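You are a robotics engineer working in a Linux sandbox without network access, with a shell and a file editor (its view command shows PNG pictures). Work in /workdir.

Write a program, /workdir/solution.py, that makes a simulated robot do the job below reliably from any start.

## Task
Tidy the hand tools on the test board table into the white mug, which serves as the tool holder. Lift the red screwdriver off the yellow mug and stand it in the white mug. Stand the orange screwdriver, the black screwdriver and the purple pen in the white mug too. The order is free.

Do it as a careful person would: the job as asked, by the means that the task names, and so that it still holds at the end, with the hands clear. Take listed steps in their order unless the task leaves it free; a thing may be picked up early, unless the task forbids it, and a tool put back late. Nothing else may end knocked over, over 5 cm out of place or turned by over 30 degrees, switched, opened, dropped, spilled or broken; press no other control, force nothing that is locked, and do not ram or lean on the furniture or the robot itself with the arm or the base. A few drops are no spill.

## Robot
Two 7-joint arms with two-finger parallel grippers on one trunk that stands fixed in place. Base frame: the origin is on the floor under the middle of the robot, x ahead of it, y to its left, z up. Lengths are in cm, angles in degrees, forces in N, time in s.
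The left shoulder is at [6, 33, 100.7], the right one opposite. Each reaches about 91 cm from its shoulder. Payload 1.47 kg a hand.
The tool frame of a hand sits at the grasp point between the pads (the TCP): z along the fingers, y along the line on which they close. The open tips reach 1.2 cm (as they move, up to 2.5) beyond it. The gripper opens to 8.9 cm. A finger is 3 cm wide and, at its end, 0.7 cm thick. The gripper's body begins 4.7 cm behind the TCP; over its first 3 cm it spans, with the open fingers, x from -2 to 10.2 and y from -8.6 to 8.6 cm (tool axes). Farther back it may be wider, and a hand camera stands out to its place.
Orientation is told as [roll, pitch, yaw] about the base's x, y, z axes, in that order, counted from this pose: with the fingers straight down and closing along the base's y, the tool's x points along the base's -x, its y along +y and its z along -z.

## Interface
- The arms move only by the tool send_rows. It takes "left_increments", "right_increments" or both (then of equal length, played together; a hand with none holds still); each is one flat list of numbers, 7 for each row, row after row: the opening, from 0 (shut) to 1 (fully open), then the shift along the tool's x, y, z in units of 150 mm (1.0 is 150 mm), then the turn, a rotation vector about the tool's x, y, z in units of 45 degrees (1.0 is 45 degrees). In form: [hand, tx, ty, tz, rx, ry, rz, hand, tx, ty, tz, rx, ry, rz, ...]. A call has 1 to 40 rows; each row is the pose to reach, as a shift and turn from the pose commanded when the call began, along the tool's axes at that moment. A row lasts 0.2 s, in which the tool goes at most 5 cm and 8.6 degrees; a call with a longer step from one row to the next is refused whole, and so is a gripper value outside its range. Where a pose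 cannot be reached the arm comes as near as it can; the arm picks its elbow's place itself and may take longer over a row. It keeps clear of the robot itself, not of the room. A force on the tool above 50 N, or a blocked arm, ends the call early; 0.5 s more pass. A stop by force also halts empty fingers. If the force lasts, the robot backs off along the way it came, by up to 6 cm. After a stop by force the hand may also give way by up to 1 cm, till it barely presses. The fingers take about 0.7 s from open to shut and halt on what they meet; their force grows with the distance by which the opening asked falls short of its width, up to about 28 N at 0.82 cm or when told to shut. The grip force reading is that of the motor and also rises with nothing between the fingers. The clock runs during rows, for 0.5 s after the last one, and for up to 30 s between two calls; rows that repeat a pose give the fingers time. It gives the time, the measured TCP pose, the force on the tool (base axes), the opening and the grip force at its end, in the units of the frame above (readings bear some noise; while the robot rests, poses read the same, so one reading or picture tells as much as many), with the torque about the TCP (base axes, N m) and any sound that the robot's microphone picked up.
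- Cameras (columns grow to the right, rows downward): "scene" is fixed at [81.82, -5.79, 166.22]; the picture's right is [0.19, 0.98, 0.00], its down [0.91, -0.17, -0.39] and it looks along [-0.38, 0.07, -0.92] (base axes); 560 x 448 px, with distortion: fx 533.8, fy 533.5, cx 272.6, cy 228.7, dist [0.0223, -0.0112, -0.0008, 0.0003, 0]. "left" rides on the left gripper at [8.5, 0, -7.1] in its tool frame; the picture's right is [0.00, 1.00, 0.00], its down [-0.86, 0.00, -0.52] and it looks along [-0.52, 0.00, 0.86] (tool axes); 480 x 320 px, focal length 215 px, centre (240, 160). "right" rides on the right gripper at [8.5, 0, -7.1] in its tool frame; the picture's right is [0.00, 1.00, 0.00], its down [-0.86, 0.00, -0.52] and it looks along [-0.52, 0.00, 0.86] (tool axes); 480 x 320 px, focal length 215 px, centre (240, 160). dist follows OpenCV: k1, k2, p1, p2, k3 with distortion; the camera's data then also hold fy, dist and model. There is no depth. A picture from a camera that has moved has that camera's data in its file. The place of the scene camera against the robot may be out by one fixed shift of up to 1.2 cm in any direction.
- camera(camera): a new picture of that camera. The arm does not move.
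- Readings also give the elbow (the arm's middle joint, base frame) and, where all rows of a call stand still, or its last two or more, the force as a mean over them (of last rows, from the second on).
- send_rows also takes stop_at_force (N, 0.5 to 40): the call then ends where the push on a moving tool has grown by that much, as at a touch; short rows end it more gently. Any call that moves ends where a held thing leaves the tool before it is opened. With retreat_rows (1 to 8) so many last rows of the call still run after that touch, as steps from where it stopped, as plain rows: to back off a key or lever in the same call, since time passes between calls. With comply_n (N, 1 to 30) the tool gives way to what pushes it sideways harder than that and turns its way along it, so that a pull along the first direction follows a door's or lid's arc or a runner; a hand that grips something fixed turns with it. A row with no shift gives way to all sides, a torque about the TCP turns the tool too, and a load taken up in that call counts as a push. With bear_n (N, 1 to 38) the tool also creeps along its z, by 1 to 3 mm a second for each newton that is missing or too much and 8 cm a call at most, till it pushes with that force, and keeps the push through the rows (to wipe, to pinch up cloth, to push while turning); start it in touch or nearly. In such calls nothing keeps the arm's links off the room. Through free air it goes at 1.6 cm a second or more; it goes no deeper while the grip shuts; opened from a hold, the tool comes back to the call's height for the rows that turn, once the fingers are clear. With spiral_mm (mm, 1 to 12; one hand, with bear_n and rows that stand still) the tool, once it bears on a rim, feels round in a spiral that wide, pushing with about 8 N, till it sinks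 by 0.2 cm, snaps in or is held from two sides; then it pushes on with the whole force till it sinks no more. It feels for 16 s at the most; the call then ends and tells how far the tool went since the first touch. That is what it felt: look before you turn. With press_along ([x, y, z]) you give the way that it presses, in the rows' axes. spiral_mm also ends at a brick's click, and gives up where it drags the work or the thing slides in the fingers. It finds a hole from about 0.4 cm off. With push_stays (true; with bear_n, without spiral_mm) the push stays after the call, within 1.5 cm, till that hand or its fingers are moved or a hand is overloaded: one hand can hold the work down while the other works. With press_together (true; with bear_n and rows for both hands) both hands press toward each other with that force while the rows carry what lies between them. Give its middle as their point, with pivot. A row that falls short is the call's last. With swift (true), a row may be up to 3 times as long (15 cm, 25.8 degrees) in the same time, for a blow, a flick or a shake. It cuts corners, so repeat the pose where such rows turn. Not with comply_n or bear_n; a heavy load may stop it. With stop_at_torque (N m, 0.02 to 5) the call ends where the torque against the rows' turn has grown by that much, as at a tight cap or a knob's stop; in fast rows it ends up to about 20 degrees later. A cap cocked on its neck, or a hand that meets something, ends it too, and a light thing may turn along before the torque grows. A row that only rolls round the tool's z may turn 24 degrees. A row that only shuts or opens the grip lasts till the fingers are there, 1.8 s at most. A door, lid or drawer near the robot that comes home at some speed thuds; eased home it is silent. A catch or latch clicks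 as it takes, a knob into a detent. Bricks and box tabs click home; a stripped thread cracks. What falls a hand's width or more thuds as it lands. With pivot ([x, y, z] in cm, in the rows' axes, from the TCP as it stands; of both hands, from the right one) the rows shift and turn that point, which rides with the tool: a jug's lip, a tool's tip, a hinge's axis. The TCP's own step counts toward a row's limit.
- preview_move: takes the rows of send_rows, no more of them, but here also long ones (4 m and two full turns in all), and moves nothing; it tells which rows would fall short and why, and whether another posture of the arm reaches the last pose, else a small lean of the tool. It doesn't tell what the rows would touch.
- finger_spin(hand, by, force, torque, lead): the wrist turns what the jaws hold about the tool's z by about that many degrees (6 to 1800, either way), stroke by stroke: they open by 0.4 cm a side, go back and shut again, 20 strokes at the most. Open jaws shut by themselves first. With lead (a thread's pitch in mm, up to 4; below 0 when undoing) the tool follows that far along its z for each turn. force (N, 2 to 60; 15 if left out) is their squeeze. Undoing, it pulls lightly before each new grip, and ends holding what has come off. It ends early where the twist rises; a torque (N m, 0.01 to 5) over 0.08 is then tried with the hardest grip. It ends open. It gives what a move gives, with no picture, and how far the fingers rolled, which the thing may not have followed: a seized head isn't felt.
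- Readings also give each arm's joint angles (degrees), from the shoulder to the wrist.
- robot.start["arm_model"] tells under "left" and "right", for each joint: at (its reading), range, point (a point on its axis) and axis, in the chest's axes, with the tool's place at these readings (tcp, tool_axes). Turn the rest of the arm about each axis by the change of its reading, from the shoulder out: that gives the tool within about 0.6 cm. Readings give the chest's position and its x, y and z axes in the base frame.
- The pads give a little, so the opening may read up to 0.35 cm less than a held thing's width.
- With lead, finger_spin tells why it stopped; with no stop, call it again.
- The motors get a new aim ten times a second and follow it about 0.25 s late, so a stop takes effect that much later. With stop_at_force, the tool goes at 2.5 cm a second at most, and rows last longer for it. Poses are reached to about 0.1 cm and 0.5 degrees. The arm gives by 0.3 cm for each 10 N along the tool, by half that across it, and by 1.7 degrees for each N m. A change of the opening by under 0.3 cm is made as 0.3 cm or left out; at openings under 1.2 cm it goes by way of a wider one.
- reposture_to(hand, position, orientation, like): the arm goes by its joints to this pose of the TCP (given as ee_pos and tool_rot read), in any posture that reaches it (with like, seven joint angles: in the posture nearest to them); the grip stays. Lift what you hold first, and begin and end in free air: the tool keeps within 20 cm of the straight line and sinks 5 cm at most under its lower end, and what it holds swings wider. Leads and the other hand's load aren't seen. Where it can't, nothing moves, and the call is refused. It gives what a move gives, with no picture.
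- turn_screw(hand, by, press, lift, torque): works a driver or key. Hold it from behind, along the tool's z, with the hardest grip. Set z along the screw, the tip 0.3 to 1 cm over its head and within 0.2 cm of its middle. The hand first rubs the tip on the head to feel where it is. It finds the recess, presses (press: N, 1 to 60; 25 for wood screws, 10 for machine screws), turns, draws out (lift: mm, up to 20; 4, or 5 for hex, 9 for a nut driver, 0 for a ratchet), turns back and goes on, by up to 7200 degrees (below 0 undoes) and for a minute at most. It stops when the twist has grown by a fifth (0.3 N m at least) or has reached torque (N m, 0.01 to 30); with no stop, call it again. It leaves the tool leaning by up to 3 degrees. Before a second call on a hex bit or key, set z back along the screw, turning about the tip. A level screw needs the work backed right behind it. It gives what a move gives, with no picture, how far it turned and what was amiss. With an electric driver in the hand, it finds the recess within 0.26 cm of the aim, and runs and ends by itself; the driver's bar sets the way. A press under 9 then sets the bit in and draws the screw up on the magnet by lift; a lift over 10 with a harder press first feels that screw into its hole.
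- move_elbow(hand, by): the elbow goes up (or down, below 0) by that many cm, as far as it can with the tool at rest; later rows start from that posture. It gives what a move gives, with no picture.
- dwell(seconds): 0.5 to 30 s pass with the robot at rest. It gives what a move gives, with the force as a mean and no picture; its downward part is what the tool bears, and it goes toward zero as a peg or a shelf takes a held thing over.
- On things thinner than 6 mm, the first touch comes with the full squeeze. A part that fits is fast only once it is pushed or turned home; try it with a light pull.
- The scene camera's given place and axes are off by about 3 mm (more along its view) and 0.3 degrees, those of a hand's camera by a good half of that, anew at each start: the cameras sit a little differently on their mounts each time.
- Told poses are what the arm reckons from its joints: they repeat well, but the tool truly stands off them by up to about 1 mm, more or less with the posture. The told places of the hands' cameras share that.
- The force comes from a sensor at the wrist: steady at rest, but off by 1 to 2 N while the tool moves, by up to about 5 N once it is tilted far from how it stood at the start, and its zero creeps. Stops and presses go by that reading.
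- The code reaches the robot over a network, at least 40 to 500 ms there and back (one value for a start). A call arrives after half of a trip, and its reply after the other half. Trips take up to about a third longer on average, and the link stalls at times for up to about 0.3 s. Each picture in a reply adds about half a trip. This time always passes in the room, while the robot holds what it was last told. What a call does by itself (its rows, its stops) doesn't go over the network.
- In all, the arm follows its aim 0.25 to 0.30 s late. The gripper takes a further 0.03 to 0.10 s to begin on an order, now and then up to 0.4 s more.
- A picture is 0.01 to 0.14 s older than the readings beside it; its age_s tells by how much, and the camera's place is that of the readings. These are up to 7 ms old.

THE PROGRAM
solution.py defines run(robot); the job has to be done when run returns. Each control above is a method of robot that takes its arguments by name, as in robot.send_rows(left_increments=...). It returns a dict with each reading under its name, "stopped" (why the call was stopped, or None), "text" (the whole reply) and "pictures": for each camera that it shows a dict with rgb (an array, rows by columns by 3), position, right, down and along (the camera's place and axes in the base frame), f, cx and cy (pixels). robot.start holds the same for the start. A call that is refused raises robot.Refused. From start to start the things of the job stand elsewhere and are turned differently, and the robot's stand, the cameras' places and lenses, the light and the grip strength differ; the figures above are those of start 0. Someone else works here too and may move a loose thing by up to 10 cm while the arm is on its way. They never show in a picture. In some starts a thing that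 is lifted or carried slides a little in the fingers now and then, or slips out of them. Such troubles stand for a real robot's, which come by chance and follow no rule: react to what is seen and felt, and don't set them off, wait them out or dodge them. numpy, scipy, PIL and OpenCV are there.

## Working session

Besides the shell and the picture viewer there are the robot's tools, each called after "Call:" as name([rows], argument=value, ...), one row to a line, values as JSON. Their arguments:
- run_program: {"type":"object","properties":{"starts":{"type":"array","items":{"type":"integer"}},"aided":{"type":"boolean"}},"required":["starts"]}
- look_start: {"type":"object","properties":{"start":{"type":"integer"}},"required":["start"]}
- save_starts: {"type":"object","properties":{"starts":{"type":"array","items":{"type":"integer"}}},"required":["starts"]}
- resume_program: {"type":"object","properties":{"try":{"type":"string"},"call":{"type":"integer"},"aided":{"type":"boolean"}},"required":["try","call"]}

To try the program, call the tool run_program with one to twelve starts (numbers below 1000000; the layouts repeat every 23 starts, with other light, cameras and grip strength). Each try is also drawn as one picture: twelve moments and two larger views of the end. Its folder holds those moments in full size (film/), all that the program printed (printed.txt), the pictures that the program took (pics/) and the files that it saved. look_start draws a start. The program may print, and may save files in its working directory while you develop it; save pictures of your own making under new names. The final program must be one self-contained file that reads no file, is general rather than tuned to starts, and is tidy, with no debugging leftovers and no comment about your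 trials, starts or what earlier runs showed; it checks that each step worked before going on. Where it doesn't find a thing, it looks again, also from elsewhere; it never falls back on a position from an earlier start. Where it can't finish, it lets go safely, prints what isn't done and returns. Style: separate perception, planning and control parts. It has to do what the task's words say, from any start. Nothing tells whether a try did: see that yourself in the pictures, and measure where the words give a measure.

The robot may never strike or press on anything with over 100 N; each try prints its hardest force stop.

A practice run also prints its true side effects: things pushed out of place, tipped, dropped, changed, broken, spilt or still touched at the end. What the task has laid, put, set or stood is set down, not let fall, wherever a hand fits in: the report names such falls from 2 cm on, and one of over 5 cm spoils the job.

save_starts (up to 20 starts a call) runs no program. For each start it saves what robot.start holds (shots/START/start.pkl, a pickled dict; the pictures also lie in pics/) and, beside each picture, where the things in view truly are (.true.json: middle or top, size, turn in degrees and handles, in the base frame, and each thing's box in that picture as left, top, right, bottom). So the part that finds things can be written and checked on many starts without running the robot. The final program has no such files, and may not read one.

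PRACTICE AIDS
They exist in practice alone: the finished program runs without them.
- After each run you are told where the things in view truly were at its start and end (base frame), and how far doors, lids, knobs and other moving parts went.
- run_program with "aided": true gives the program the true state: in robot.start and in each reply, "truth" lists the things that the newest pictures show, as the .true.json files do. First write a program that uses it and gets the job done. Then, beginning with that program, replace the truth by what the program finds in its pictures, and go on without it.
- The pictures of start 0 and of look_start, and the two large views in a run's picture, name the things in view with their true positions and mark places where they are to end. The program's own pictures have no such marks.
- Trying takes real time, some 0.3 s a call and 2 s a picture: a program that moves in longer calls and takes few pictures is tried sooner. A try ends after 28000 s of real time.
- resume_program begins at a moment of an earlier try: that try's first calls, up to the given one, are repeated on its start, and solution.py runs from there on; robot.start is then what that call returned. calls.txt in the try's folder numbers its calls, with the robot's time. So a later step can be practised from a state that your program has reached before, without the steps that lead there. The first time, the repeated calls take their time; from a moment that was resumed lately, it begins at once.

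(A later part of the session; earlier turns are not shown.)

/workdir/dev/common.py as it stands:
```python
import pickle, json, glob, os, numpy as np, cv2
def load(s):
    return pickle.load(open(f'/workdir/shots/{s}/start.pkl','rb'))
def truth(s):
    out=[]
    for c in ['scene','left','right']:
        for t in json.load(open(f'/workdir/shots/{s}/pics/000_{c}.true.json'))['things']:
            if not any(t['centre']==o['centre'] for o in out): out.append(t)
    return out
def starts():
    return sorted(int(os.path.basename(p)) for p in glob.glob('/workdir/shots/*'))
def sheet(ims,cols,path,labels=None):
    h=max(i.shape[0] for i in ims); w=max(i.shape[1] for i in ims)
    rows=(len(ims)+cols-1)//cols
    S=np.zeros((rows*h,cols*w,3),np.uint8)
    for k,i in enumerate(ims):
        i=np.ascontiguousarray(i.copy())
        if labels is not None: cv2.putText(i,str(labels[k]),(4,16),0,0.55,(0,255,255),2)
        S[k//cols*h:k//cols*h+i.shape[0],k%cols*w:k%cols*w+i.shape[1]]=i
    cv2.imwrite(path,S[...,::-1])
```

```bash
cd /workdir/dev; python3 -c "
from common import *
ss=starts()
for s in ss:
    d=load(s)
    print(s,'cam',d['pictures']['scene']['position'],d['pictures']['scene']['f'], d['left_ee_pos'],d['right_ee_pos'],d['left_tool_rot'],d['chest position'])
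    if s<26:
      for t in sorted(truth(s),key=lambda t:t['name']):
        if 'size' not in t: print('   ',t); continue
        print('   ',t['name'][:12],t['centre'],t['size'],t['yaw'],t['tilt'],t['foot_top_z'],t.get('handles',''))
s1=[s for s in ss if s<23]
sheet([load(s)['pictures']['scene']['rgb'] for s in s1[:9]],3,'../v/a.png',s1[:9])
sheet([load(s)['pictures']['scene']['rgb'] for s in s1[9:]],4,'../v/b.png',s1[9:])
"
```

```text
0 cam [ 81.82  -5.79 166.22] 533.8 [36.32, 14.68, 110.45] [35.71, -16.03, 109.63] [0.0, 0.0, 0.0] [0.01, 0.01, 100.72]
    door entry p [51.1, 24.5, 86.6] [13.6, 10.3, 27.2] -43.0 0 [73.0, 100.2] 
    mug [76.5, 6.7, 78.5] [12.7, 8.8, 11.0] -165.0 0 [73.0, 84.0] [[71.1, 5.3, 79.3]]
    mug [53.8, 8.5, 77.6] [11.7, 7.8, 9.2] 135.0 0 [73.0, 82.2] [[50.1, 12.1, 78.2]]
    pen [70.8, -8.4, 73.4] [14.2, 0.8, 0.7] 45.0 0 [73.0, 73.7] 
    terminal scr [55.2, 7.2, 82.7] [15.0, 1.8, 1.8] 45.0 6 [81.1, 84.4] 
    terminal scr [62.6, -0.4, 73.9] [15.0, 1.8, 1.8] 45.0 0 [73.0, 74.8] 
    terminal scr [66.1, -5.3, 73.9] [15.0, 1.8, 1.8] 45.0 0 [73.0, 74.8] 
2 cam [ 45.65 -12.95 171.24] 607.2 [38.98, -3.83, 106.22] [39.63, -46.15, 112.45] [-0.1, 0.0, 0.0] [0.0, -0.01, 100.69]
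    {'name': 'antistatic bag', 'centre': [68.5, -8.4, 73.8], 'corners': [[70.5, -2.5, 73.9], [64.6, -3.6, 73.8], [66.5, -14.3, 73.8], [72.4, -13.2, 73.8]], 'top_z': 74.4, 'box': [151, 438, 189, 459]}
    circuit boar [53.2, -53.8, 73.6] [10.0, 7.0, 1.3] 82.0 0 [73.0, 74.3] 
    door entry p [48.5, -10.0, 86.6] [13.6, 10.3, 27.2] -88.0 0 [73.0, 100.2] 
    mug [55.3, -28.7, 78.5] [12.7, 8.8, 11.0] 97.0 0 [73.0, 84.0] [[54.6, -23.1, 79.3]]
    mug [39.0, -23.2, 77.6] [11.7, 7.8, 9.2] 90.0 0 [73.0, 82.2] [[39.0, -18.1, 78.2]]
    pen [42.0, -52.1, 73.4] [14.2, 0.8, 0.7] -52.0 0 [73.0, 73.7] 
    terminal scr [39.1, -25.1, 82.7] [15.0, 1.8, 1.8] 0.0 6 [81.1, 84.4] 
    terminal scr [39.0, -35.7, 73.9] [15.0, 1.8, 1.8] 0.0 0 [73.0, 74.8] 
    terminal scr [41.1, -41.3, 73.9] [15.0, 1.8, 1.8] -164.0 0 [73.0, 74.8] 
3 cam [ 75.4    6.79 170.34] 516.2 [36.28, 14.86, 116.08] [34.79, -17.94, 115.8] [0.0, 0.0, 0.1] [0.01, -0.01, 100.71]
    door entry p [48.9, 26.7, 86.6] [13.6, 10.3, 27.2] -43.0 0 [73.0, 100.2] 
    mug [70.3, 15.2, 78.5] [12.7, 8.8, 11.0] -19.0 0 [73.0, 84.0] [[75.6, 13.3, 79.3]]
    mug [51.6, 10.6, 77.6] [11.7, 7.8, 9.2] 135.0 0 [73.0, 82.2] [[47.9, 14.3, 78.2]]
    pen [70.1, -10.7, 73.4] [14.2, 0.8, 0.7] 22.0 0 [73.0, 73.7] 
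    terminal scr [53.0, 9.4, 82.7] [15.0, 1.8, 1.8] 45.0 6 [81.1, 84.4] 
    terminal scr [60.4, 1.8, 73.9] [15.0, 1.8, 1.8] 45.0 0 [73.0, 74.8] 
    terminal scr [63.9, -3.1, 73.9] [15.0, 1.8, 1.8] 45.0 0 [73.0, 74.8] 
4 cam [ 81.35  -5.09 172.59] 509.3 [37.51, 11.19, 110.34] [35.82, -15.88, 115.09] [0.0, 0.0, 0.0] [0.01, 0.0, 100.68]
    door entry p [55.1, 20.5, 86.6] [13.6, 10.3, 27.2] -43.0 0 [73.0, 100.2] 
    mug [73.1, 15.3, 78.5] [12.7, 8.8, 11.0] 9.0 0 [73.0, 84.0] [[78.7, 16.1, 79.3]]
    mug [57.8, 4.4, 77.6] [11.7, 7.8, 9.2] 135.0 0 [73.0, 82.2] [[54.2, 8.0, 78.2]]
    pen [77.2, -18.9, 73.4] [14.2, 0.8, 0.7] -17.0 0 [73.0, 73.7] 
    terminal scr [59.2, 3.2, 82.7] [15.0, 1.8, 1.8] 45.0 6 [81.1, 84.4] 
    terminal scr [63.8, -4.7, 73.9] [15.0, 1.8, 1.8] 36.0 0 [73.0, 74.8] 
    terminal scr [70.1, -9.3, 73.9] [15.0, 1.8, 1.8] 45.0 0 [73.0, 74.8] 
6 cam [ 60.49 -11.69 168.59] 571.3 [36.98, 12.91, 114.26] [36.18, -14.98, 113.32] [0.0, -0.3, 0.5] [-0.01, 0.01, 100.69]
    door entry p [47.6, 28.0, 86.6] [13.6, 10.3, 27.2] -43.0 0 [73.0, 100.2] 
    mug [73.0, 10.3, 78.5] [12.7, 8.8, 11.0] -165.0 0 [73.0, 84.0] [[67.5, 8.8, 79.3]]
    mug [50.2, 12.0, 77.6] [11.7, 7.8, 9.2] 135.0 0 [73.0, 82.2] [[46.6, 15.6, 78.2]]
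    pen [67.2, -4.9, 73.4] [14.2, 0.8, 0.7] 45.0 0 [73.0, 73.7] 
    terminal scr [51.7, 10.8, 82.7] [15.0, 1.8, 1.8] 45.0 6 [81.1, 84.4] 
    terminal scr [59.0, 3.2, 73.9] [15.0, 1.8, 1.8] 45.0 0 [73.0, 74.8] 
    terminal scr [62.6, -1.8, 73.9] [15.0, 1.8, 1.8] 45.0 0 [73.0, 74.8] 
8 cam [ 76.    -6.5  169.76] 541.7 [38.48, 7.45, 106.41] [34.72, -18.18, 111.43] [0.0, 0.0, 0.0] [0.01, -0.0, 100.7]
    door entry p [55.7, 12.8, 86.6] [13.6, 10.3, 27.2] -43.0 0 [73.0, 100.2] 
    mug [74.7, 8.1, 78.5] [12.7, 8.8, 11.0] -170.0 0 [73.0, 84.0] [[69.2, 7.0, 79.3]]
    mug [58.4, -3.2, 77.6] [11.7, 7.8, 9.2] 135.0 0 [73.0, 82.2] [[54.7, 0.4, 78.2]]
    pen [75.4, -20.1, 73.4] [14.2, 0.8, 0.7] 45.0 0 [73.0, 73.7] 
    terminal scr [59.8, -4.4, 82.7] [15.0, 1.8, 1.8] 45.0 6 [81.1, 84.4] 
    terminal scr [63.4, -12.6, 73.9] [15.0, 1.8, 1.8] 46.0 0 [73.0, 74.8] 
    terminal scr [70.7, -17.0, 73.9] [15.0, 1.8, 1.8] 45.0 0 [73.0, 74.8] 
9 cam [ 57.18 -10.38 177.72] 607.2 [39.65, 23.7, 109.22] [54.94, -33.0, 109.25] [0.0, 0.0, -0.2] [-0.0, -0.01, 100.69]
    door entry p [41.9, 33.7, 86.6] [13.6, 10.3, 27.2] -43.0 0 [73.0, 100.2] 
    mug [67.4, 15.9, 78.5] [12.7, 8.8, 11.0] -165.0 0 [73.0, 84.0] [[61.9, 14.5, 79.3]]
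    mug [44.6, 17.7, 77.6] [11.7, 7.8, 9.2] 135.0 0 [73.0, 82.2] [[40.9, 21.3, 78.2]]
    pen [67.7, -3.3, 73.4] [14.2, 0.8, 0.7] -136.0 0 [73.0, 73.7] 
    terminal scr [46.0, 16.4, 82.7] [15.0, 1.8, 1.8] 45.0 6 [81.1, 84.4] 
    terminal scr [57.8, 23.0, 73.9] [15.0, 1.8, 1.8] -144.0 0 [73.0, 74.8] 
    terminal scr [52.8, 6.1, 73.9] [15.0, 1.8, 1.8] -137.0 0 [73.0, 74.8] 
10 cam [ 55.71 -15.6  169.27] 508.7 [36.1, 15.1, 112.59] [40.15, -22.99, 106.02] [0.0, 0.1, -0.1] [-0.0, 0.01, 100.69]
    door entry p [47.6, 20.9, 86.6] [13.6, 10.3, 27.2] -43.0 0 [73.0, 100.2] 
    mug [73.0, 3.2, 78.5] [12.7, 8.8, 11.0] -165.0 0 [73.0, 84.0] [[67.5, 1.7, 79.3]]
    mug [50.2, 4.9, 77.6] [11.7, 7.8, 9.2] 135.0 0 [73.0, 82.2] [[46.6, 8.5, 78.2]]
    pen [67.2, -12.0, 73.4] [14.2, 0.8, 0.7] 45.0 0 [73.0, 73.7] 
    terminal scr [51.7, 3.7, 82.7] [15.0, 1.8, 1.8] 45.0 6 [81.1, 84.4] 
    terminal scr [59.0, -3.9, 73.9] [15.0, 1.8, 1.8] 45.0 0 [73.0, 74.8] 
    terminal scr [62.6, -8.9, 73.9] [15.0, 1.8, 1.8] 45.0 0 [73.0, 74.8] 
11 cam [ 41.19 -24.88 173.04] 518.9 [31.96, -2.33, 116.15] [39.83, -53.04, 113.17] [-0.1, -0.1, 0.0] [0.01, -0.0, 100.7]
    circuit boar [48.2, -53.7, 73.6] [10.0, 7.0, 1.3] 82.0 0 [73.0, 74.3] 
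    door entry p [43.9, -10.4, 86.9] [13.6, 10.3, 27.2] -86.0 3 [73.0, 100.8] 
    mug [49.9, -33.5, 78.5] [12.7, 8.8, 11.0] 176.0 0 [73.0, 84.0] [[44.3, -33.1, 79.3]]
    mug [34.0, -23.1, 77.6] [11.7, 7.8, 9.2] 90.0 0 [73.0, 82.2] [[34.0, -18.0, 78.2]]
    pen [33.0, -49.6, 73.4] [14.2, 0.8, 0.7] -154.0 0 [73.0, 73.7] 
    relay [61.2, -43.8, 74.7] [2.8, 2.1, 3.4] 10.0 0 [73.0, 76.4] 
    terminal scr [34.1, -25.0, 82.7] [15.0, 1.8, 1.8] 0.0 6 [81.1, 84.4] 
    terminal scr [34.0, -35.6, 73.9] [15.0, 1.8, 1.8] 0.0 0 [73.0, 74.8] 
    terminal scr [44.1, -42.5, 73.9] [15.0, 1.8, 1.8] -169.0 0 [73.0, 74.8] 
12 cam [ 48.14  -7.31 173.42] 607.2 [46.24, -2.07, 110.02] [43.57, -46.96, 105.1] [0.0, 0.0, 0.0] [-0.0, 0.01, 100.72]
    {'name': 'antistatic bag', 'centre': [68.5, -8.4, 73.8], 'corners': [[70.5, -2.5, 73.9], [64.6, -3.6, 73.8], [66.5, -14.3, 73.8], [72.4, -13.2, 73.8]], 'top_z': 74.4}
    circuit boar [53.2, -62.4, 73.6] [10.0, 7.0, 1.3] 83.0 0 [73.0, 74.3] 
    door entry p [48.5, -18.8, 86.6] [13.6, 10.3, 27.2] -88.0 0 [73.0, 100.2] 
    mug [53.9, -49.3, 78.5] [12.7, 8.8, 11.0] 150.0 0 [73.0, 84.0] [[49.0, -46.4, 79.3]]
    mug [39.0, -31.9, 77.6] [11.7, 7.8, 9.2] 90.0 0 [73.0, 82.2] [[39.0, -26.8, 78.2]]
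    pen [35.1, -56.3, 73.4] [14.2, 0.8, 0.7] 22.0 0 [73.0, 73.7] 
    relay [66.2, -52.6, 74.7] [2.8, 2.1, 3.4] 10.0 0 [73.0, 76.4] 
    {'name': 'system test board four key', 'centre': [80.3, -20.0, 88.8], 'handles': [[80.1, -20.0, 88.9]], 'moves': 'slides', 'axis': [0.99, 0.0, -0.15], 'now': -0.0, 'shut_open': [0.0, 0.2]}
    {'name': 'system test board one key', 'centre': [80.8, -20.0, 92.2], 'handles': [[80.6, -20.0, 92.2]], 'moves': 'slides', 'axis': [0.99, 0.0, -0.15], 'now': -0.0, 'shut_open': [0.0, 0.2]}
    {'name': 'system test board six key', 'centre': [80.3, -28.4, 88.8], 'handles': [[80.1, -28.4, 88.9]], 'moves': 'slides', 'axis': [0.99, 0.0, -0.15], 'now': -0.0, 'shut_open': [0.0, 0.2], 'box': [-18, 402, -4, 417]}
    {'name': 'system test board three key', 'centre': [80.8, -28.4, 92.2], 'handles': [[80.6, -28.4, 92.2]], 'moves': 'slides', 'axis': [0.99, 0.0, -0.15], 'now': -0.0, 'shut_open': [0.0, 0.2]}
    {'name': 'system test board two key', 'centre': [80.8, -24.2, 92.2], 'handles': [[80.6, -24.2, 92.2]], 'moves': 'slides', 'axis': [0.99, 0.0, -0.15], 'now': -0.0, 'shut_open': [0.0, 0.2], 'box': [-18, 433, -13, 450]}
    terminal scr [39.1, -33.8, 82.7] [15.0, 1.8, 1.8] 0.0 6 [81.1, 84.4] 
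    terminal scr [58.0, -37.6, 73.9] [15.0, 1.8, 1.8] -174.0 0 [73.0, 74.8] 
    terminal scr [38.0, -50.4, 73.9] [15.0, 1.8, 1.8] 0.0 0 [73.0, 74.8] 
13 cam [ 72.15 -20.08 171.82] 512.2 [37.57, 11.07, 106.57] [40.52, -22.4, 109.49] [0.0, 0.0, 0.0] [-0.0, 0.01, 100.69]
    door entry p [45.7, 22.9, 86.6] [13.6, 10.3, 27.2] -43.0 0 [73.0, 100.2] 
    mug [72.2, 19.4, 78.5] [12.7, 8.8, 11.0] 75.0 0 [73.0, 84.0] [[73.7, 24.8, 79.3]]
    mug [48.3, 6.8, 77.6] [11.7, 7.8, 9.2] 135.0 0 [73.0, 82.2] [[44.7, 10.5, 78.2]]
    pen [69.6, -14.7, 73.4] [14.2, 0.8, 0.7] 135.0 0 [73.0, 73.7] 
    terminal scr [49.7, 5.6, 82.7] [15.0, 1.8, 1.8] 45.0 6 [81.1, 84.4] 
    terminal scr [57.1, -2.0, 73.9] [15.0, 1.8, 1.8] 45.0 0 [73.0, 74.8] 
    terminal scr [60.7, -6.9, 73.9] [15.0, 1.8, 1.8] 45.0 0 [73.0, 74.8] 
14 cam [ 82.     8.06 173.74] 581.1 [37.08, 12.57, 115.19] [37.33, -11.93, 107.87] [0.0, 0.0, 0.0] [0.0, 0.02, 100.71]
    door entry p [45.5, 23.0, 86.6] [13.6, 10.3, 27.2] -43.0 0 [73.0, 100.2] 
    mug [69.3, 29.9, 78.5] [12.7, 8.8, 11.0] 82.0 0 [73.0, 84.0] [[70.1, 35.5, 79.3]]
    mug [48.2, 7.0, 77.6] [11.7, 7.8, 9.2] 135.0 0 [73.0, 82.2] [[44.5, 10.6, 78.2]]
    pen [67.0, -12.6, 73.4] [14.2, 0.8, 0.7] 93.0 0 [73.0, 73.7] 
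    terminal scr [49.6, 5.7, 82.7] [15.0, 1.8, 1.8] 45.0 6 [81.1, 84.4] 
    terminal scr [56.1, -4.0, 73.9] [15.0, 1.8, 1.8] 45.0 0 [73.0, 74.8] 
    terminal scr [61.0, -4.8, 73.9] [15.0, 1.8, 1.8] 42.0 0 [73.0, 74.8] 
15 cam [ 31.77  18.8  171.68] 550.4 [42.18, 19.06, 106.04] [42.0, -19.44, 108.35] [0.0, 0.0, 0.0] [-0.01, 0.0, 100.69]
    door entry p [66.7, 21.2, 86.6] [13.6, 10.3, 27.2] -88.0 0 [73.0, 100.2] 
    mug [81.0, 5.7, 78.5] [12.7, 8.8, 11.0] -100.0 0 [73.0, 84.0] [[80.0, 0.1, 79.3]]
    mug [57.2, 8.0, 77.6] [11.7, 7.8, 9.2] 90.0 0 [73.0, 82.2] [[57.2, 13.1, 78.2]]
    pen [57.5, -19.2, 73.4] [14.2, 0.8, 0.7] 168.0 0 [73.0, 73.7] 
    terminal scr [57.3, 6.1, 82.7] [15.0, 1.8, 1.8] 0.0 6 [81.1, 84.4] 
    terminal scr [69.2, -0.7, 73.9] [15.0, 1.8, 1.8] 83.0 0 [73.0, 74.8] 
    terminal scr [44.5, -8.9, 73.9] [15.0, 1.8, 1.8] 86.0 0 [73.0, 74.8] 
16 cam [ 35.41 -20.65 171.83] 585.3 [31.93, -3.22, 113.58] [41.21, -49.03, 108.44] [0.0, 0.0, 0.1] [0.0, -0.01, 100.71]
    circuit boar [48.2, -54.2, 73.6] [10.0, 7.0, 1.3] 82.0 0 [73.0, 74.3] 
    door entry p [43.5, -10.6, 86.6] [13.6, 10.3, 27.2] -88.0 0 [73.0, 100.2] 
    mug [50.8, -30.9, 78.5] [12.7, 8.8, 11.0] 24.0 0 [73.0, 84.0] [[56.0, -28.7, 79.3]]
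    mug [34.0, -23.6, 77.6] [11.7, 7.8, 9.2] 90.0 0 [73.0, 82.2] [[34.0, -18.5, 78.2]]
    pen [37.3, -44.1, 73.4] [14.2, 0.8, 0.7] -20.0 0 [73.0, 73.7] 
    relay [61.2, -44.3, 74.7] [2.8, 2.1, 3.4] 10.0 0 [73.0, 76.4] 
    {'name': 'system test board nine key', 'centre': [74.8, -33.4, 85.5], 'handles': [[74.6, -33.4, 85.5]], 'moves': 'slides', 'axis': [0.99, 0.0, -0.15], 'now': -0.0, 'shut_open': [0.0, 0.2], 'box': [7, 448, 24, 460]}
    {'name': 'system test board six key', 'centre': [75.3, -33.4, 88.8], 'handles': [[75.1, -33.4, 88.9]], 'moves': 'slides', 'axis': [0.99, 0.0, -0.15], 'now': -0.0, 'shut_open': [0.0, 0.2]}
    {'name': 'system test board three key', 'centre': [75.8, -33.4, 92.2], 'handles': [[75.6, -33.4, 92.2]], 'moves': 'slides', 'axis': [0.99, 0.0, -0.15], 'now': -0.0, 'shut_open': [0.0, 0.2]}
    terminal scr [34.1, -25.5, 82.7] [15.0, 1.8, 1.8] 0.0 6 [81.1, 84.4] 
    terminal scr [32.9, -50.8, 73.9] [15.0, 1.8, 1.8] -2.0 0 [73.0, 74.8] 
    terminal scr [31.5, -34.7, 73.9] [15.0, 1.8, 1.8] 4.0 0 [73.0, 74.8] 
17 cam [ 23.   -14.1  168.69] 466.5 [43.5, 15.7, 107.02] [43.58, -23.19, 110.28] [0.0, 0.1, 0.0] [0.01, 0.0, 100.7]
    circuit boar [63.2, -21.6, 73.6] [10.0, 7.0, 1.3] 83.0 0 [73.0, 74.3] 
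    door entry p [58.5, 22.6, 86.6] [13.6, 10.3, 27.2] -88.0 0 [73.0, 100.2] 
    mug [70.2, 4.3, 78.5] [12.7, 8.8, 11.0] 53.0 0 [73.0, 84.0] [[73.6, 8.8, 79.3]]
    mug [49.0, 9.4, 77.6] [11.7, 7.8, 9.2] 90.0 0 [73.0, 82.2] [[49.0, 14.5, 78.2]]
    pen [46.0, -13.0, 73.4] [14.2, 0.8, 0.7] -1.0 0 [73.0, 73.7] 
    terminal scr [49.1, 7.5, 82.7] [15.0, 1.8, 1.8] 0.0 6 [81.1, 84.4] 
    terminal scr [53.4, -3.2, 73.9] [15.0, 1.8, 1.8] 17.0 0 [73.0, 74.8] 
    terminal scr [48.0, -9.1, 73.9] [15.0, 1.8, 1.8] 0.0 0 [73.0, 74.8] 
18 cam [ 67.69 -19.88 165.82] 579.6 [42.28, 18.82, 113.15] [36.22, -14.95, 115.85] [0.1, -0.2, -0.2] [-0.02, -0.01, 100.7]
    door entry p [47.6, 28.0, 86.6] [13.6, 10.3, 27.2] -43.0 0 [73.0, 100.2] 
    mug [73.0, 10.3, 78.5] [12.7, 8.8, 11.0] -165.0 0 [73.0, 84.0] [[67.5, 8.8, 79.3]]
    mug [50.2, 12.0, 77.6] [11.7, 7.8, 9.2] 135.0 0 [73.0, 82.2] [[46.6, 15.6, 78.2]]
    pen [67.2, -4.9, 73.4] [14.2, 0.8, 0.7] 45.0 0 [73.0, 73.7] 
    terminal scr [51.7, 10.8, 82.7] [15.0, 1.8, 1.8] 45.0 6 [81.1, 84.4] 
    terminal scr [59.0, 3.2, 73.9] [15.0, 1.8, 1.8] 45.0 0 [73.0, 74.8] 
    terminal scr [62.6, -1.8, 73.9] [15.0, 1.8, 1.8] 45.0 0 [73.0, 74.8] 
19 cam [ 51.4  -41.93 167.93] 552.0 [46.27, -2.02, 107.7] [39.24, -53.08, 109.04] [0.1, 0.0, 0.0] [0.0, 0.0, 100.7]
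    {'name': 'antistatic bag', 'centre': [68.5, -3.4, 73.8], 'corners': [[70.5, 2.5, 73.9], [64.6, 1.4, 73.8], [66.5, -9.3, 73.8], [72.4, -8.2, 73.8]], 'top_z': 74.4, 'box': [440, 206, 488, 274]}
    circuit boar [58.4, -52.6, 73.6] [10.0, 7.0, 1.3] 81.0 0 [73.0, 74.3] 
    door entry p [53.7, -8.8, 86.6] [13.6, 10.3, 27.2] -88.0 0 [73.0, 100.2] 
    mug [61.3, -35.8, 78.5] [12.7, 8.8, 11.0] -109.0 0 [73.0, 84.0] [[59.4, -41.1, 79.3]]
    mug [44.2, -22.0, 77.6] [11.7, 7.8, 9.2] 90.0 0 [73.0, 82.2] [[44.2, -16.9, 78.2]]
    pen [44.3, -46.0, 73.4] [14.2, 0.8, 0.7] 0.0 0 [73.0, 73.7] 
    {'name': 'system test board eight key', 'centre': [79.8, -19.2, 85.5], 'handles': [[79.6, -19.2, 85.5]], 'moves': 'slides', 'axis': [0.99, 0.0, -0.15], 'now': -0.0, 'shut_open': [0.0, 0.2], 'box': [513, 341, 526, 354]}
    {'name': 'system test board five key', 'centre': [80.3, -19.2, 88.8], 'handles': [[80.1, -19.2, 88.9]], 'moves': 'slides', 'axis': [0.99, 0.0, -0.15], 'now': -0.0, 'shut_open': [0.0, 0.2], 'box': [526, 341, 540, 355]}
    {'name': 'system test board four key', 'centre': [80.3, -15.0, 88.8], 'handles': [[80.1, -15.0, 88.9]], 'moves': 'slides', 'axis': [0.99, 0.0, -0.15], 'now': -0.0, 'shut_open': [0.0, 0.2], 'box': [537, 314, 552, 328]}
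    {'name': 'system test board one key', 'centre': [80.8, -15.0, 92.2], 'handles': [[80.6, -15.0, 92.2]], 'moves': 'slides', 'axis': [0.99, 0.0, -0.15], 'now': -0.0, 'shut_open': [0.0, 0.2], 'box': [552, 313, 563, 327]}
    {'name': 'system test board seven key', 'centre': [79.8, -15.0, 85.5], 'handles': [[79.6, -15.0, 85.5]], 'moves': 'slides', 'axis': [0.99, 0.0, -0.15], 'now': -0.0, 'shut_open': [0.0, 0.2], 'box': [523, 315, 537, 328]}
    {'name': 'system test board three key', 'centre': [80.8, -23.4, 92.2], 'handles': [[80.6, -23.4, 92.2]], 'moves': 'slides', 'axis': [0.99, 0.0, -0.15], 'now': -0.0, 'shut_open': [0.0, 0.2], 'box': [528, 369, 544, 385]}
    {'name': 'system test board two key', 'centre': [80.8, -19.2, 92.2], 'handles': [[80.6, -19.2, 92.2]], 'moves': 'slides', 'axis': [0.99, 0.0, -0.15], 'now': -0.0, 'shut_open': [0.0, 0.2], 'box': [541, 341, 556, 355]}
    terminal scr [44.3, -23.9, 82.7] [15.0, 1.8, 1.8] 0.0 6 [81.1, 84.4] 
    terminal scr [45.8, -35.5, 73.9] [15.0, 1.8, 1.8] -8.0 0 [73.0, 74.8] 
    terminal scr [34.3, -25.9, 73.9] [15.0, 1.8, 1.8] 89.0 0 [73.0, 74.8] 
21 cam [ 60.18 -19.55 165.23] 595.6 [31.43, -6.33, 115.9] [39.61, -48.91, 112.36] [-0.1, 0.0, 0.0] [0.0, -0.01, 100.69]
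    circuit boar [48.2, -52.6, 73.6] [10.0, 7.0, 1.3] 82.0 0 [73.0, 74.3] 
    door entry p [43.4, -8.8, 86.6] [13.6, 10.3, 27.2] -88.0 0 [73.0, 100.2] 
    mug [48.9, -39.3, 78.5] [12.7, 8.8, 11.0] 150.0 0 [73.0, 84.0] [[44.0, -36.5, 79.3]]
    mug [34.0, -22.0, 77.6] [11.7, 7.8, 9.2] 90.0 0 [73.0, 82.2] [[34.0, -16.9, 78.2]]
    pen [34.1, -46.0, 73.4] [14.2, 0.8, 0.7] 0.0 0 [73.0, 73.7] 
    relay [61.2, -42.7, 74.7] [2.8, 2.1, 3.4] 10.0 0 [73.0, 76.4] 
    terminal scr [34.1, -23.9, 82.7] [15.0, 1.8, 1.8] 0.0 6 [81.1, 84.4] 
    terminal scr [34.0, -34.5, 73.9] [15.0, 1.8, 1.8] 0.0 0 [73.0, 74.8] 
    terminal scr [33.0, -40.5, 73.9] [15.0, 1.8, 1.8] 0.0 0 [73.0, 74.8] 
22 cam [ 49.9  -14.88 172.13] 566.0 [38.86, -4.69, 108.35] [38.37, -51.35, 105.54] [0.1, 0.1, 0.2] [0.0, -0.02, 100.71]
    circuit boar [56.0, -57.6, 73.6] [10.0, 7.0, 1.3] 82.0 0 [73.0, 74.3] 
    door entry p [51.3, -13.8, 86.6] [13.6, 10.3, 27.2] -88.0 0 [73.0, 100.2] 
    mug [64.8, -21.0, 78.5] [12.7, 8.8, 11.0] -7.0 0 [73.0, 84.0] [[70.4, -21.7, 79.3]]
    mug [41.8, -27.0, 77.6] [11.7, 7.8, 9.2] 90.0 0 [73.0, 82.2] [[41.8, -21.9, 78.2]]
    pen [53.5, -37.3, 73.4] [14.2, 0.8, 0.7] 94.0 0 [73.0, 73.7] 
    relay [69.0, -47.7, 74.7] [2.8, 2.1, 3.4] 10.0 0 [73.0, 76.4] 
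    terminal scr [41.9, -28.9, 82.7] [15.0, 1.8, 1.8] 0.0 6 [81.1, 84.4] 
    terminal scr [63.2, -42.4, 73.9] [15.0, 1.8, 1.8] 98.0 0 [73.0, 74.8] 
    terminal scr [38.5, -50.9, 73.9] [15.0, 1.8, 1.8] 52.0 0 [73.0, 74.8] 
23 cam [ 51.67  -5.22 172.04] 596.5 [41.75, 19.96, 105.1] [35.12, -17.42, 112.32] [0.0, 0.0, 0.0] [-0.01, 0.01, 100.7]
    {'name': 'antistatic bag', 'centre': [61.5, 42.5, 73.8], 'corners': [[58.7, 48.1, 73.9], [55.3, 43.2, 73.8], [64.2, 36.9, 73.8], [67.7, 41.8, 73.8]], 'top_z': 74.4, 'box': [203, -2, 273, 40]}
    door entry p [51.1, 24.5, 86.6] [13.6, 10.3, 27.2] -43.0 0 [73.0, 100.2] 
    mug [76.5, 6.7, 78.5] [12.7, 8.8, 11.0] -165.0 0 [73.0, 84.0] [[71.1, 5.3, 79.3]]
    mug [53.8, 8.4, 77.6] [11.7, 7.8, 9.2] 135.0 0 [73.0, 82.2] [[50.1, 12.1, 78.2]]
    pen [70.8, -8.4, 73.4] [14.2, 0.8, 0.7] 45.0 0 [73.0, 73.7] 
    terminal scr [55.2, 7.2, 82.7] [15.0, 1.8, 1.8] 45.0 6 [81.1, 84.4] 
    terminal scr [62.6, -0.4, 73.9] [15.0, 1.8, 1.8] 45.0 0 [73.0, 74.8] 
    terminal scr [66.1, -5.3, 73.9] [15.0, 1.8, 1.8] 45.0 0 [73.0, 74.8] 
25 cam [ 67.77 -38.94 167.48] 591.0 [38.95, -4.02, 110.04] [36.42, -52.69, 108.36] [0.0, 0.0, 0.0] [-0.0, -0.01, 100.71]
    circuit boar [53.2, -53.8, 73.6] [10.0, 7.0, 1.3] 82.0 0 [73.0, 74.3] 
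    door entry p [48.5, -10.0, 86.6] [13.6, 10.3, 27.2] -88.0 0 [73.0, 100.2] 
    mug [55.3, -28.7, 78.5] [12.7, 8.8, 11.0] 97.0 0 [73.0, 84.0] [[54.6, -23.1, 79.3]]
    mug [39.0, -23.2, 77.6] [11.7, 7.8, 9.2] 90.0 0 [73.0, 82.2] [[39.0, -18.1, 78.2]]
    pen [42.0, -52.1, 73.4] [14.2, 0.8, 0.7] -52.0 0 [73.0, 73.7] 
    terminal scr [39.1, -25.1, 82.7] [15.0, 1.8, 1.8] 0.0 6 [81.1, 84.4] 
    terminal scr [39.0, -35.7, 73.9] [15.0, 1.8, 1.8] 0.0 0 [73.0, 74.8] 
    terminal scr [41.1, -41.3, 73.9] [15.0, 1.8, 1.8] -164.0 0 [73.0, 74.8] 
26 cam [ 80.57  -3.65 166.93] 543.2 [34.65, 18.21, 110.76] [41.17, -21.15, 106.01] [0.0, 0.0, -0.1] [0.0, -0.0, 100.7]
27 cam [ 89.49  -4.79 170.3 ] 545.0 [42.01, 19.42, 106.92] [40.16, -22.91, 110.7] [0.0, 0.0, -0.1] [0.01, -0.01, 100.69]
29 cam [ 36.48  -4.38 166.35] 474.0 [35.0, 17.43, 110.04] [44.25, -13.54, 105.4] [-0.1, 0.0, -0.1] [-0.01, 0.01, 100.7]
31 cam [ 59.07 -11.8  171.63] 489.1 [38.07, 9.15, 109.11] [41.5, -20.46, 107.67] [0.1, 0.0, -0.1] [0.0, -0.0, 100.7]
32 cam [ 54.85  -5.06 178.6 ] 584.2 [39.11, 24.78, 110.86] [43.37, -33.01, 109.6] [0.1, 0.1, 0.1] [0.0, 0.0, 100.71]
33 cam [ 64.93   0.36 169.59] 470.5 [37.8, 10.35, 106.84] [35.59, -16.37, 111.19] [0.0, -0.1, 0.0] [-0.0, -0.01, 100.7]
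34 cam [ 16.18 -11.26 168.2 ] 454.9 [31.71, -4.51, 116.12] [41.46, -48.35, 105.4] [0.0, 0.0, 0.0] [-0.01, 0.01, 100.7]
35 cam [ 67.73 -29.24 171.7 ] 585.7 [38.9, -4.68, 105.22] [41.75, -46.61, 112.65] [-0.1, 0.0, 0.1] [-0.01, -0.01, 100.71]
36 cam [ 58.29 -14.7  173.55] 469.1 [34.89, 17.73, 113.75] [34.76, -17.99, 112.74] [0.0, 0.0, -0.1] [0.0, 0.01, 100.69]
37 cam [ 76.29  -9.54 173.08] 506.7 [42.39, 18.63, 106.75] [36.0, -15.44, 115.22] [0.0, 0.0, 0.0] [0.01, 0.02, 100.71]
38 cam [ 40.92   2.21 177.26] 439.7 [37.77, 10.36, 108.32] [40.76, -21.85, 108.82] [0.0, 0.0, 0.1] [-0.0, 0.01, 100.69]
39 cam [ 41.16 -25.74 171.52] 511.1 [31.75, -4.08, 114.04] [31.08, -42.34, 115.82] [0.0, 0.0, 0.1] [0.0, -0.01, 100.7]
```

View /workdir/v/a.png

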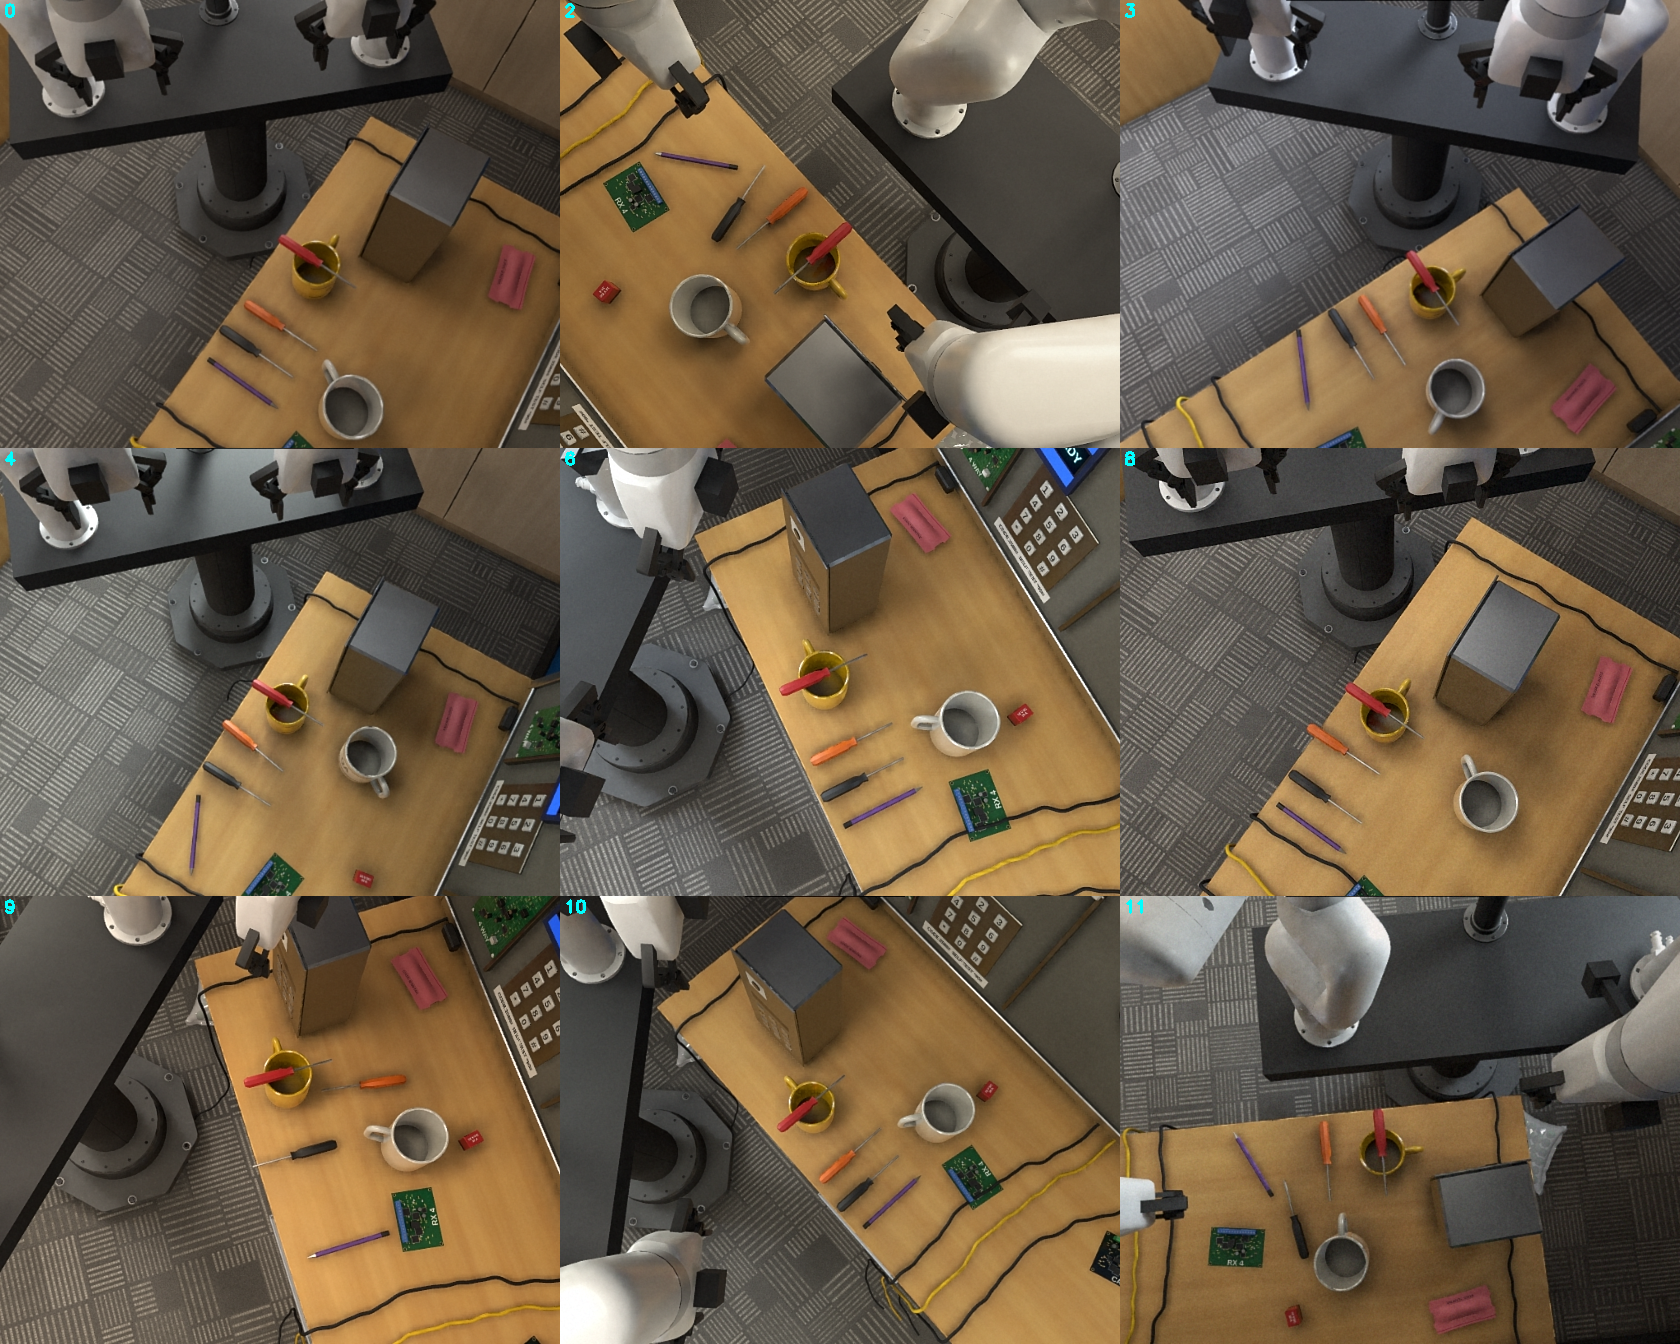

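View /workdir/v/b.png

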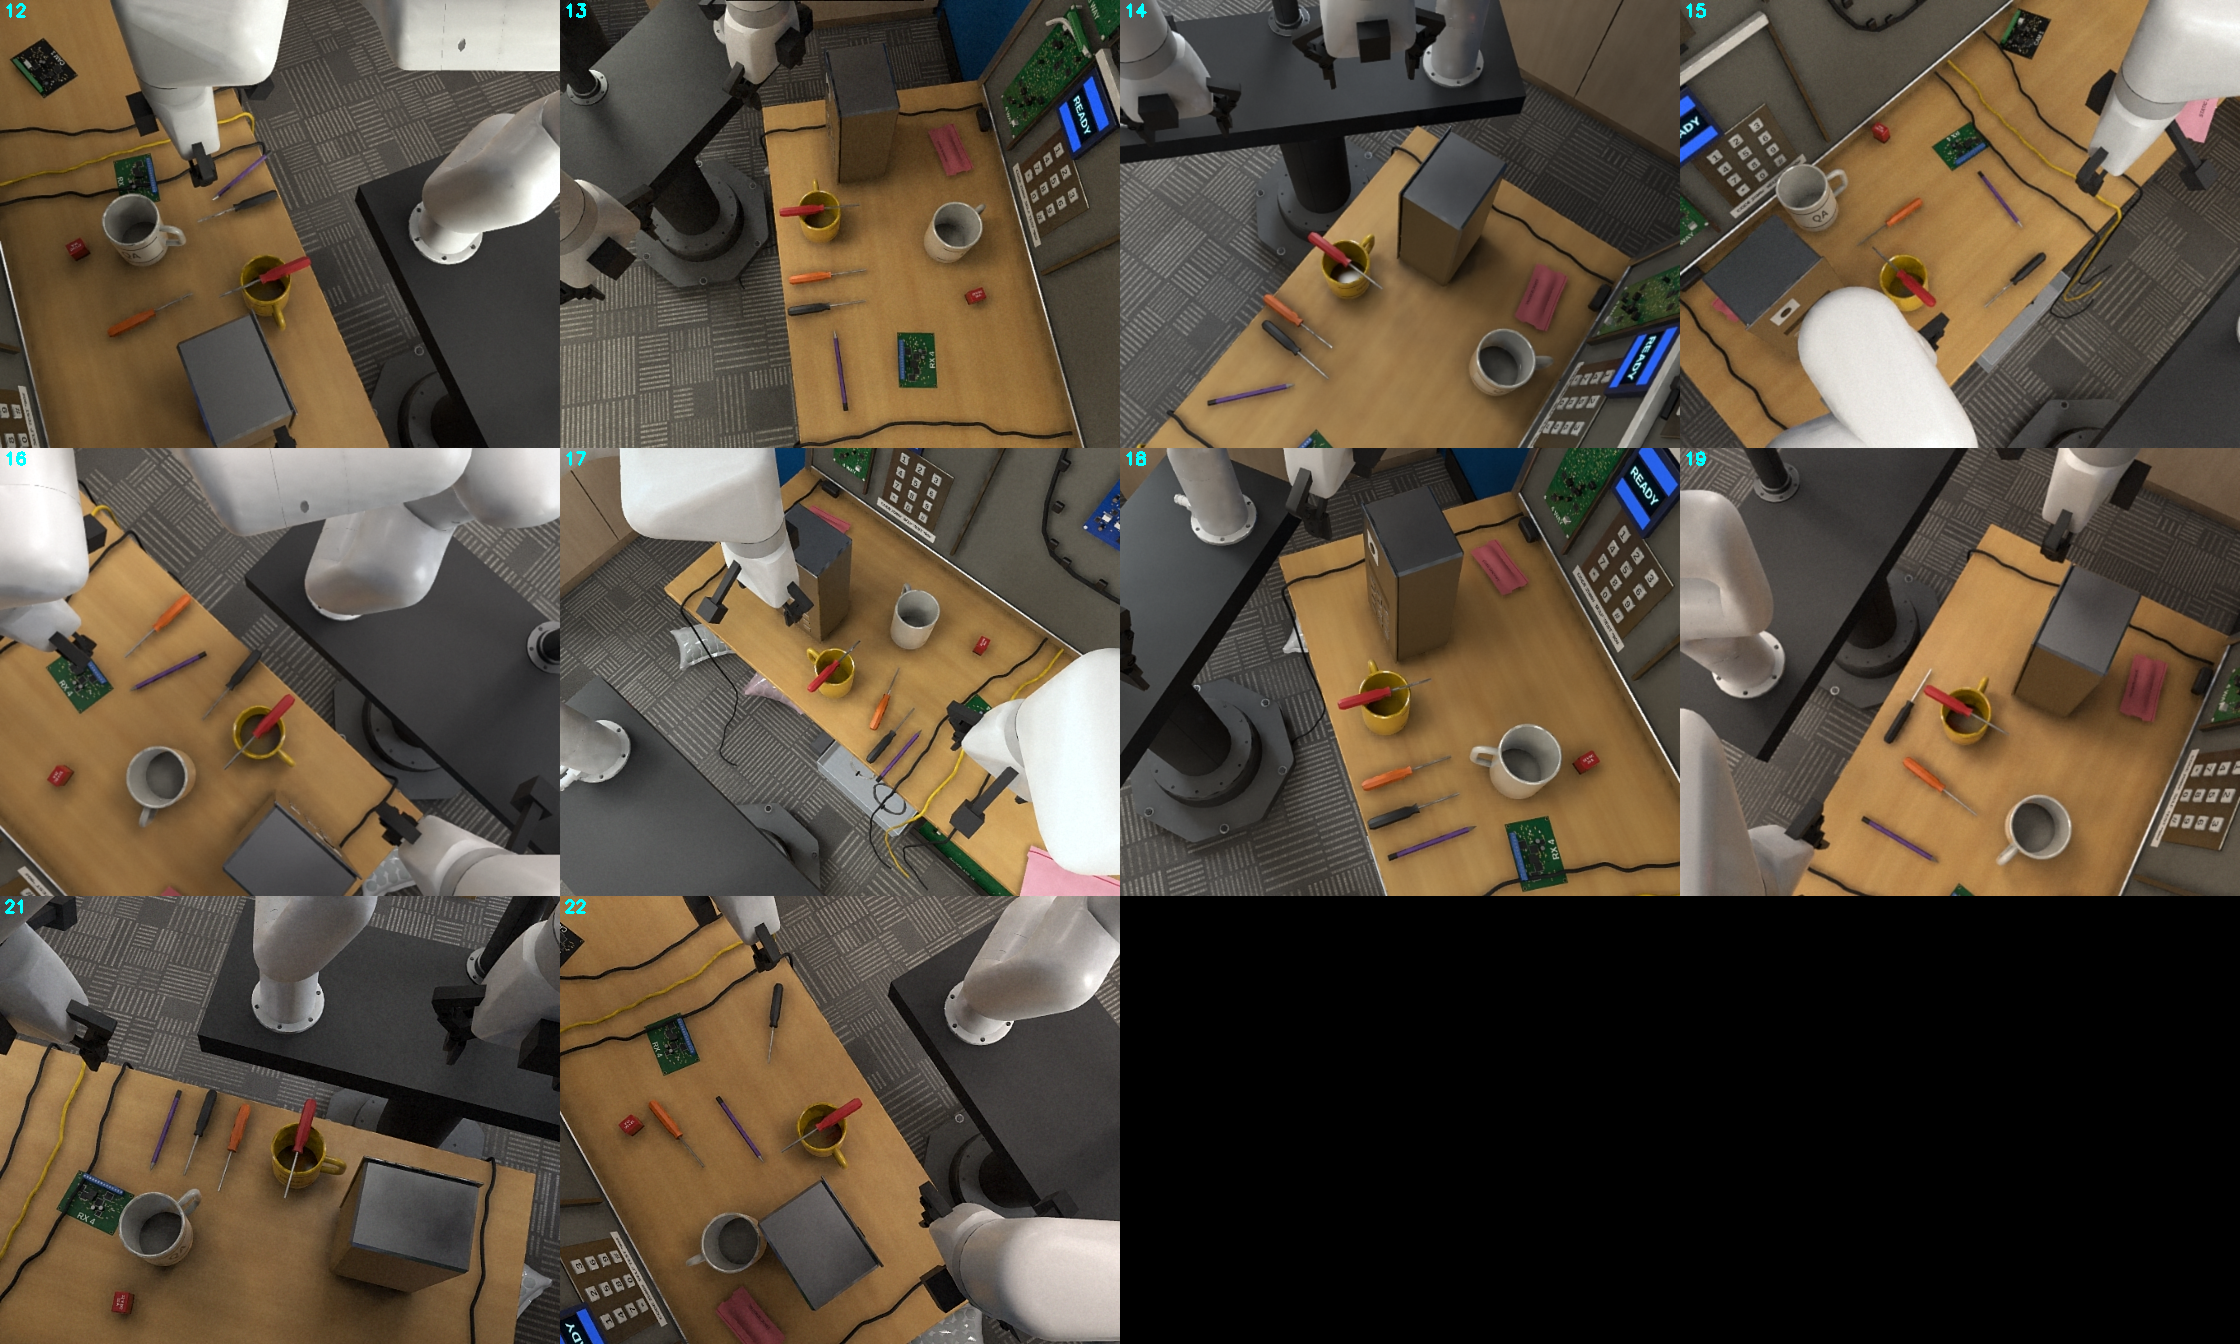

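```bash
cd /workdir; cat > dev/base.py <<'E'
import numpy as np, cv2, pickle
from scipy.spatial.transform import Rotation as Rot
DOWN=np.diag([-1.,1,-1])
def rpy2R(r): return Rot.from_euler('xyz',r,degrees=True).as_matrix()@DOWN
def R2rpy(R): return Rot.from_matrix(R@DOWN).as_euler('xyz',degrees=True)
def Rax(ax,deg): return Rot.from_rotvec(np.radians(deg)*np.array(ax,float)/np.linalg.norm(ax)).as_matrix()
class B:
    def __init__(s,robot):
        s.r=robot; s.st=dict(robot.start); s.op={h:min(1,s.st[h+'_grip_width']/8.88) for h in('left','right')}; s.n=0; s.log=[]
    def pose(s,h): return np.array(s.st[h+'_ee_pos']),rpy2R(s.st[h+'_tool_rot'])
    def upd(s,r):
        s.st.update({k:v for k,v in r.items()}); return r
    def rows(s,h,p,R,op,step=3.5,ang=7,minrows=1):
        p0,R0=s.pose(h)
        d=R0.T@(np.array(p)-p0); w=Rot.from_matrix(R0.T@R).as_rotvec(degrees=True)
        n=int(max(minrows,np.ceil(np.linalg.norm(d)/step),np.ceil(np.linalg.norm(w)/ang)))
        return [float(x) for i in range(1,n+1) for x in [op,*(d*i/n/15),*(w*i/n/45)]]
    def go(s,h,p=None,R=None,op=None,step=3.5,ang=7,minrows=1,**k):
        p0,R0=s.pose(h)
        if op is not None: s.op[h]=op
        r=s.upd(s.r.send_rows(**{h+'_increments':s.rows(h,p0 if p is None else p,R0 if R is None else R,s.op[h],step,ang,minrows)},**k))
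        print(h,'t',r['time'],r[h+'_ee_pos'],r[h+'_tool_rot'],'F',r[h+'_ft_force'],'w',r[h+'_grip_width'],r[h+'_grip_force'],'q',r[h+'_joint angles'],r['stopped'],list(r.get('pictures',{})))
        return r
    def cam(s,c,tag=''):
        r=s.upd(s.r.camera(camera=c)); 
        pickle.dump({k:v for k,v in r.items()},open(f'cap_{s.n:02d}_{c}{tag}.pkl','wb')); s.n+=1
        return r['pictures'][c]
E
cat dev/base.py > solution.py; cat >> solution.py <<'E'
def run(robot):
    b=B(robot)
    print([x for x in dir(robot) if not x.startswith('_')])
    r=b.go('right',[40,-14,108],DOWN)
    print(r['text']); print(r.keys())
    # left camera looks along -y
    Rl=Rax([1,0,0],-58.7)@Rax([0,0,1],-90)@DOWN
    cam=np.array([40,10,112.])
    b.go('left',cam-Rl@np.array([8.5,0,-7.1]),Rl)
    for yaw in (0,90):
        for op in (1,0.5,0.3,0):
            b.go('right',[40,-14,108],Rax([0,0,1],yaw)@DOWN,op,minrows=4)
            b.cam('left')
            if yaw==0: b.cam('right')
    b.go('right',[40,-14,108],Rax([0,0,1],45)@DOWN,0.2,minrows=4)
    b.cam('left')
    print(robot.preview_move(right_increments=[1,0,0,0,0,0,0, 1,-5,0,0,0,0,0]))
    b.go('left',[35,25,115],DOWN)
    for yaw in (0,-40,40):
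        b.go('right',[38,-10,112],Rax([0,0,1],yaw)@Rax([0,1,0],-35)@DOWN,1)
        b.cam('right')
E
```

```text
(no output)
```

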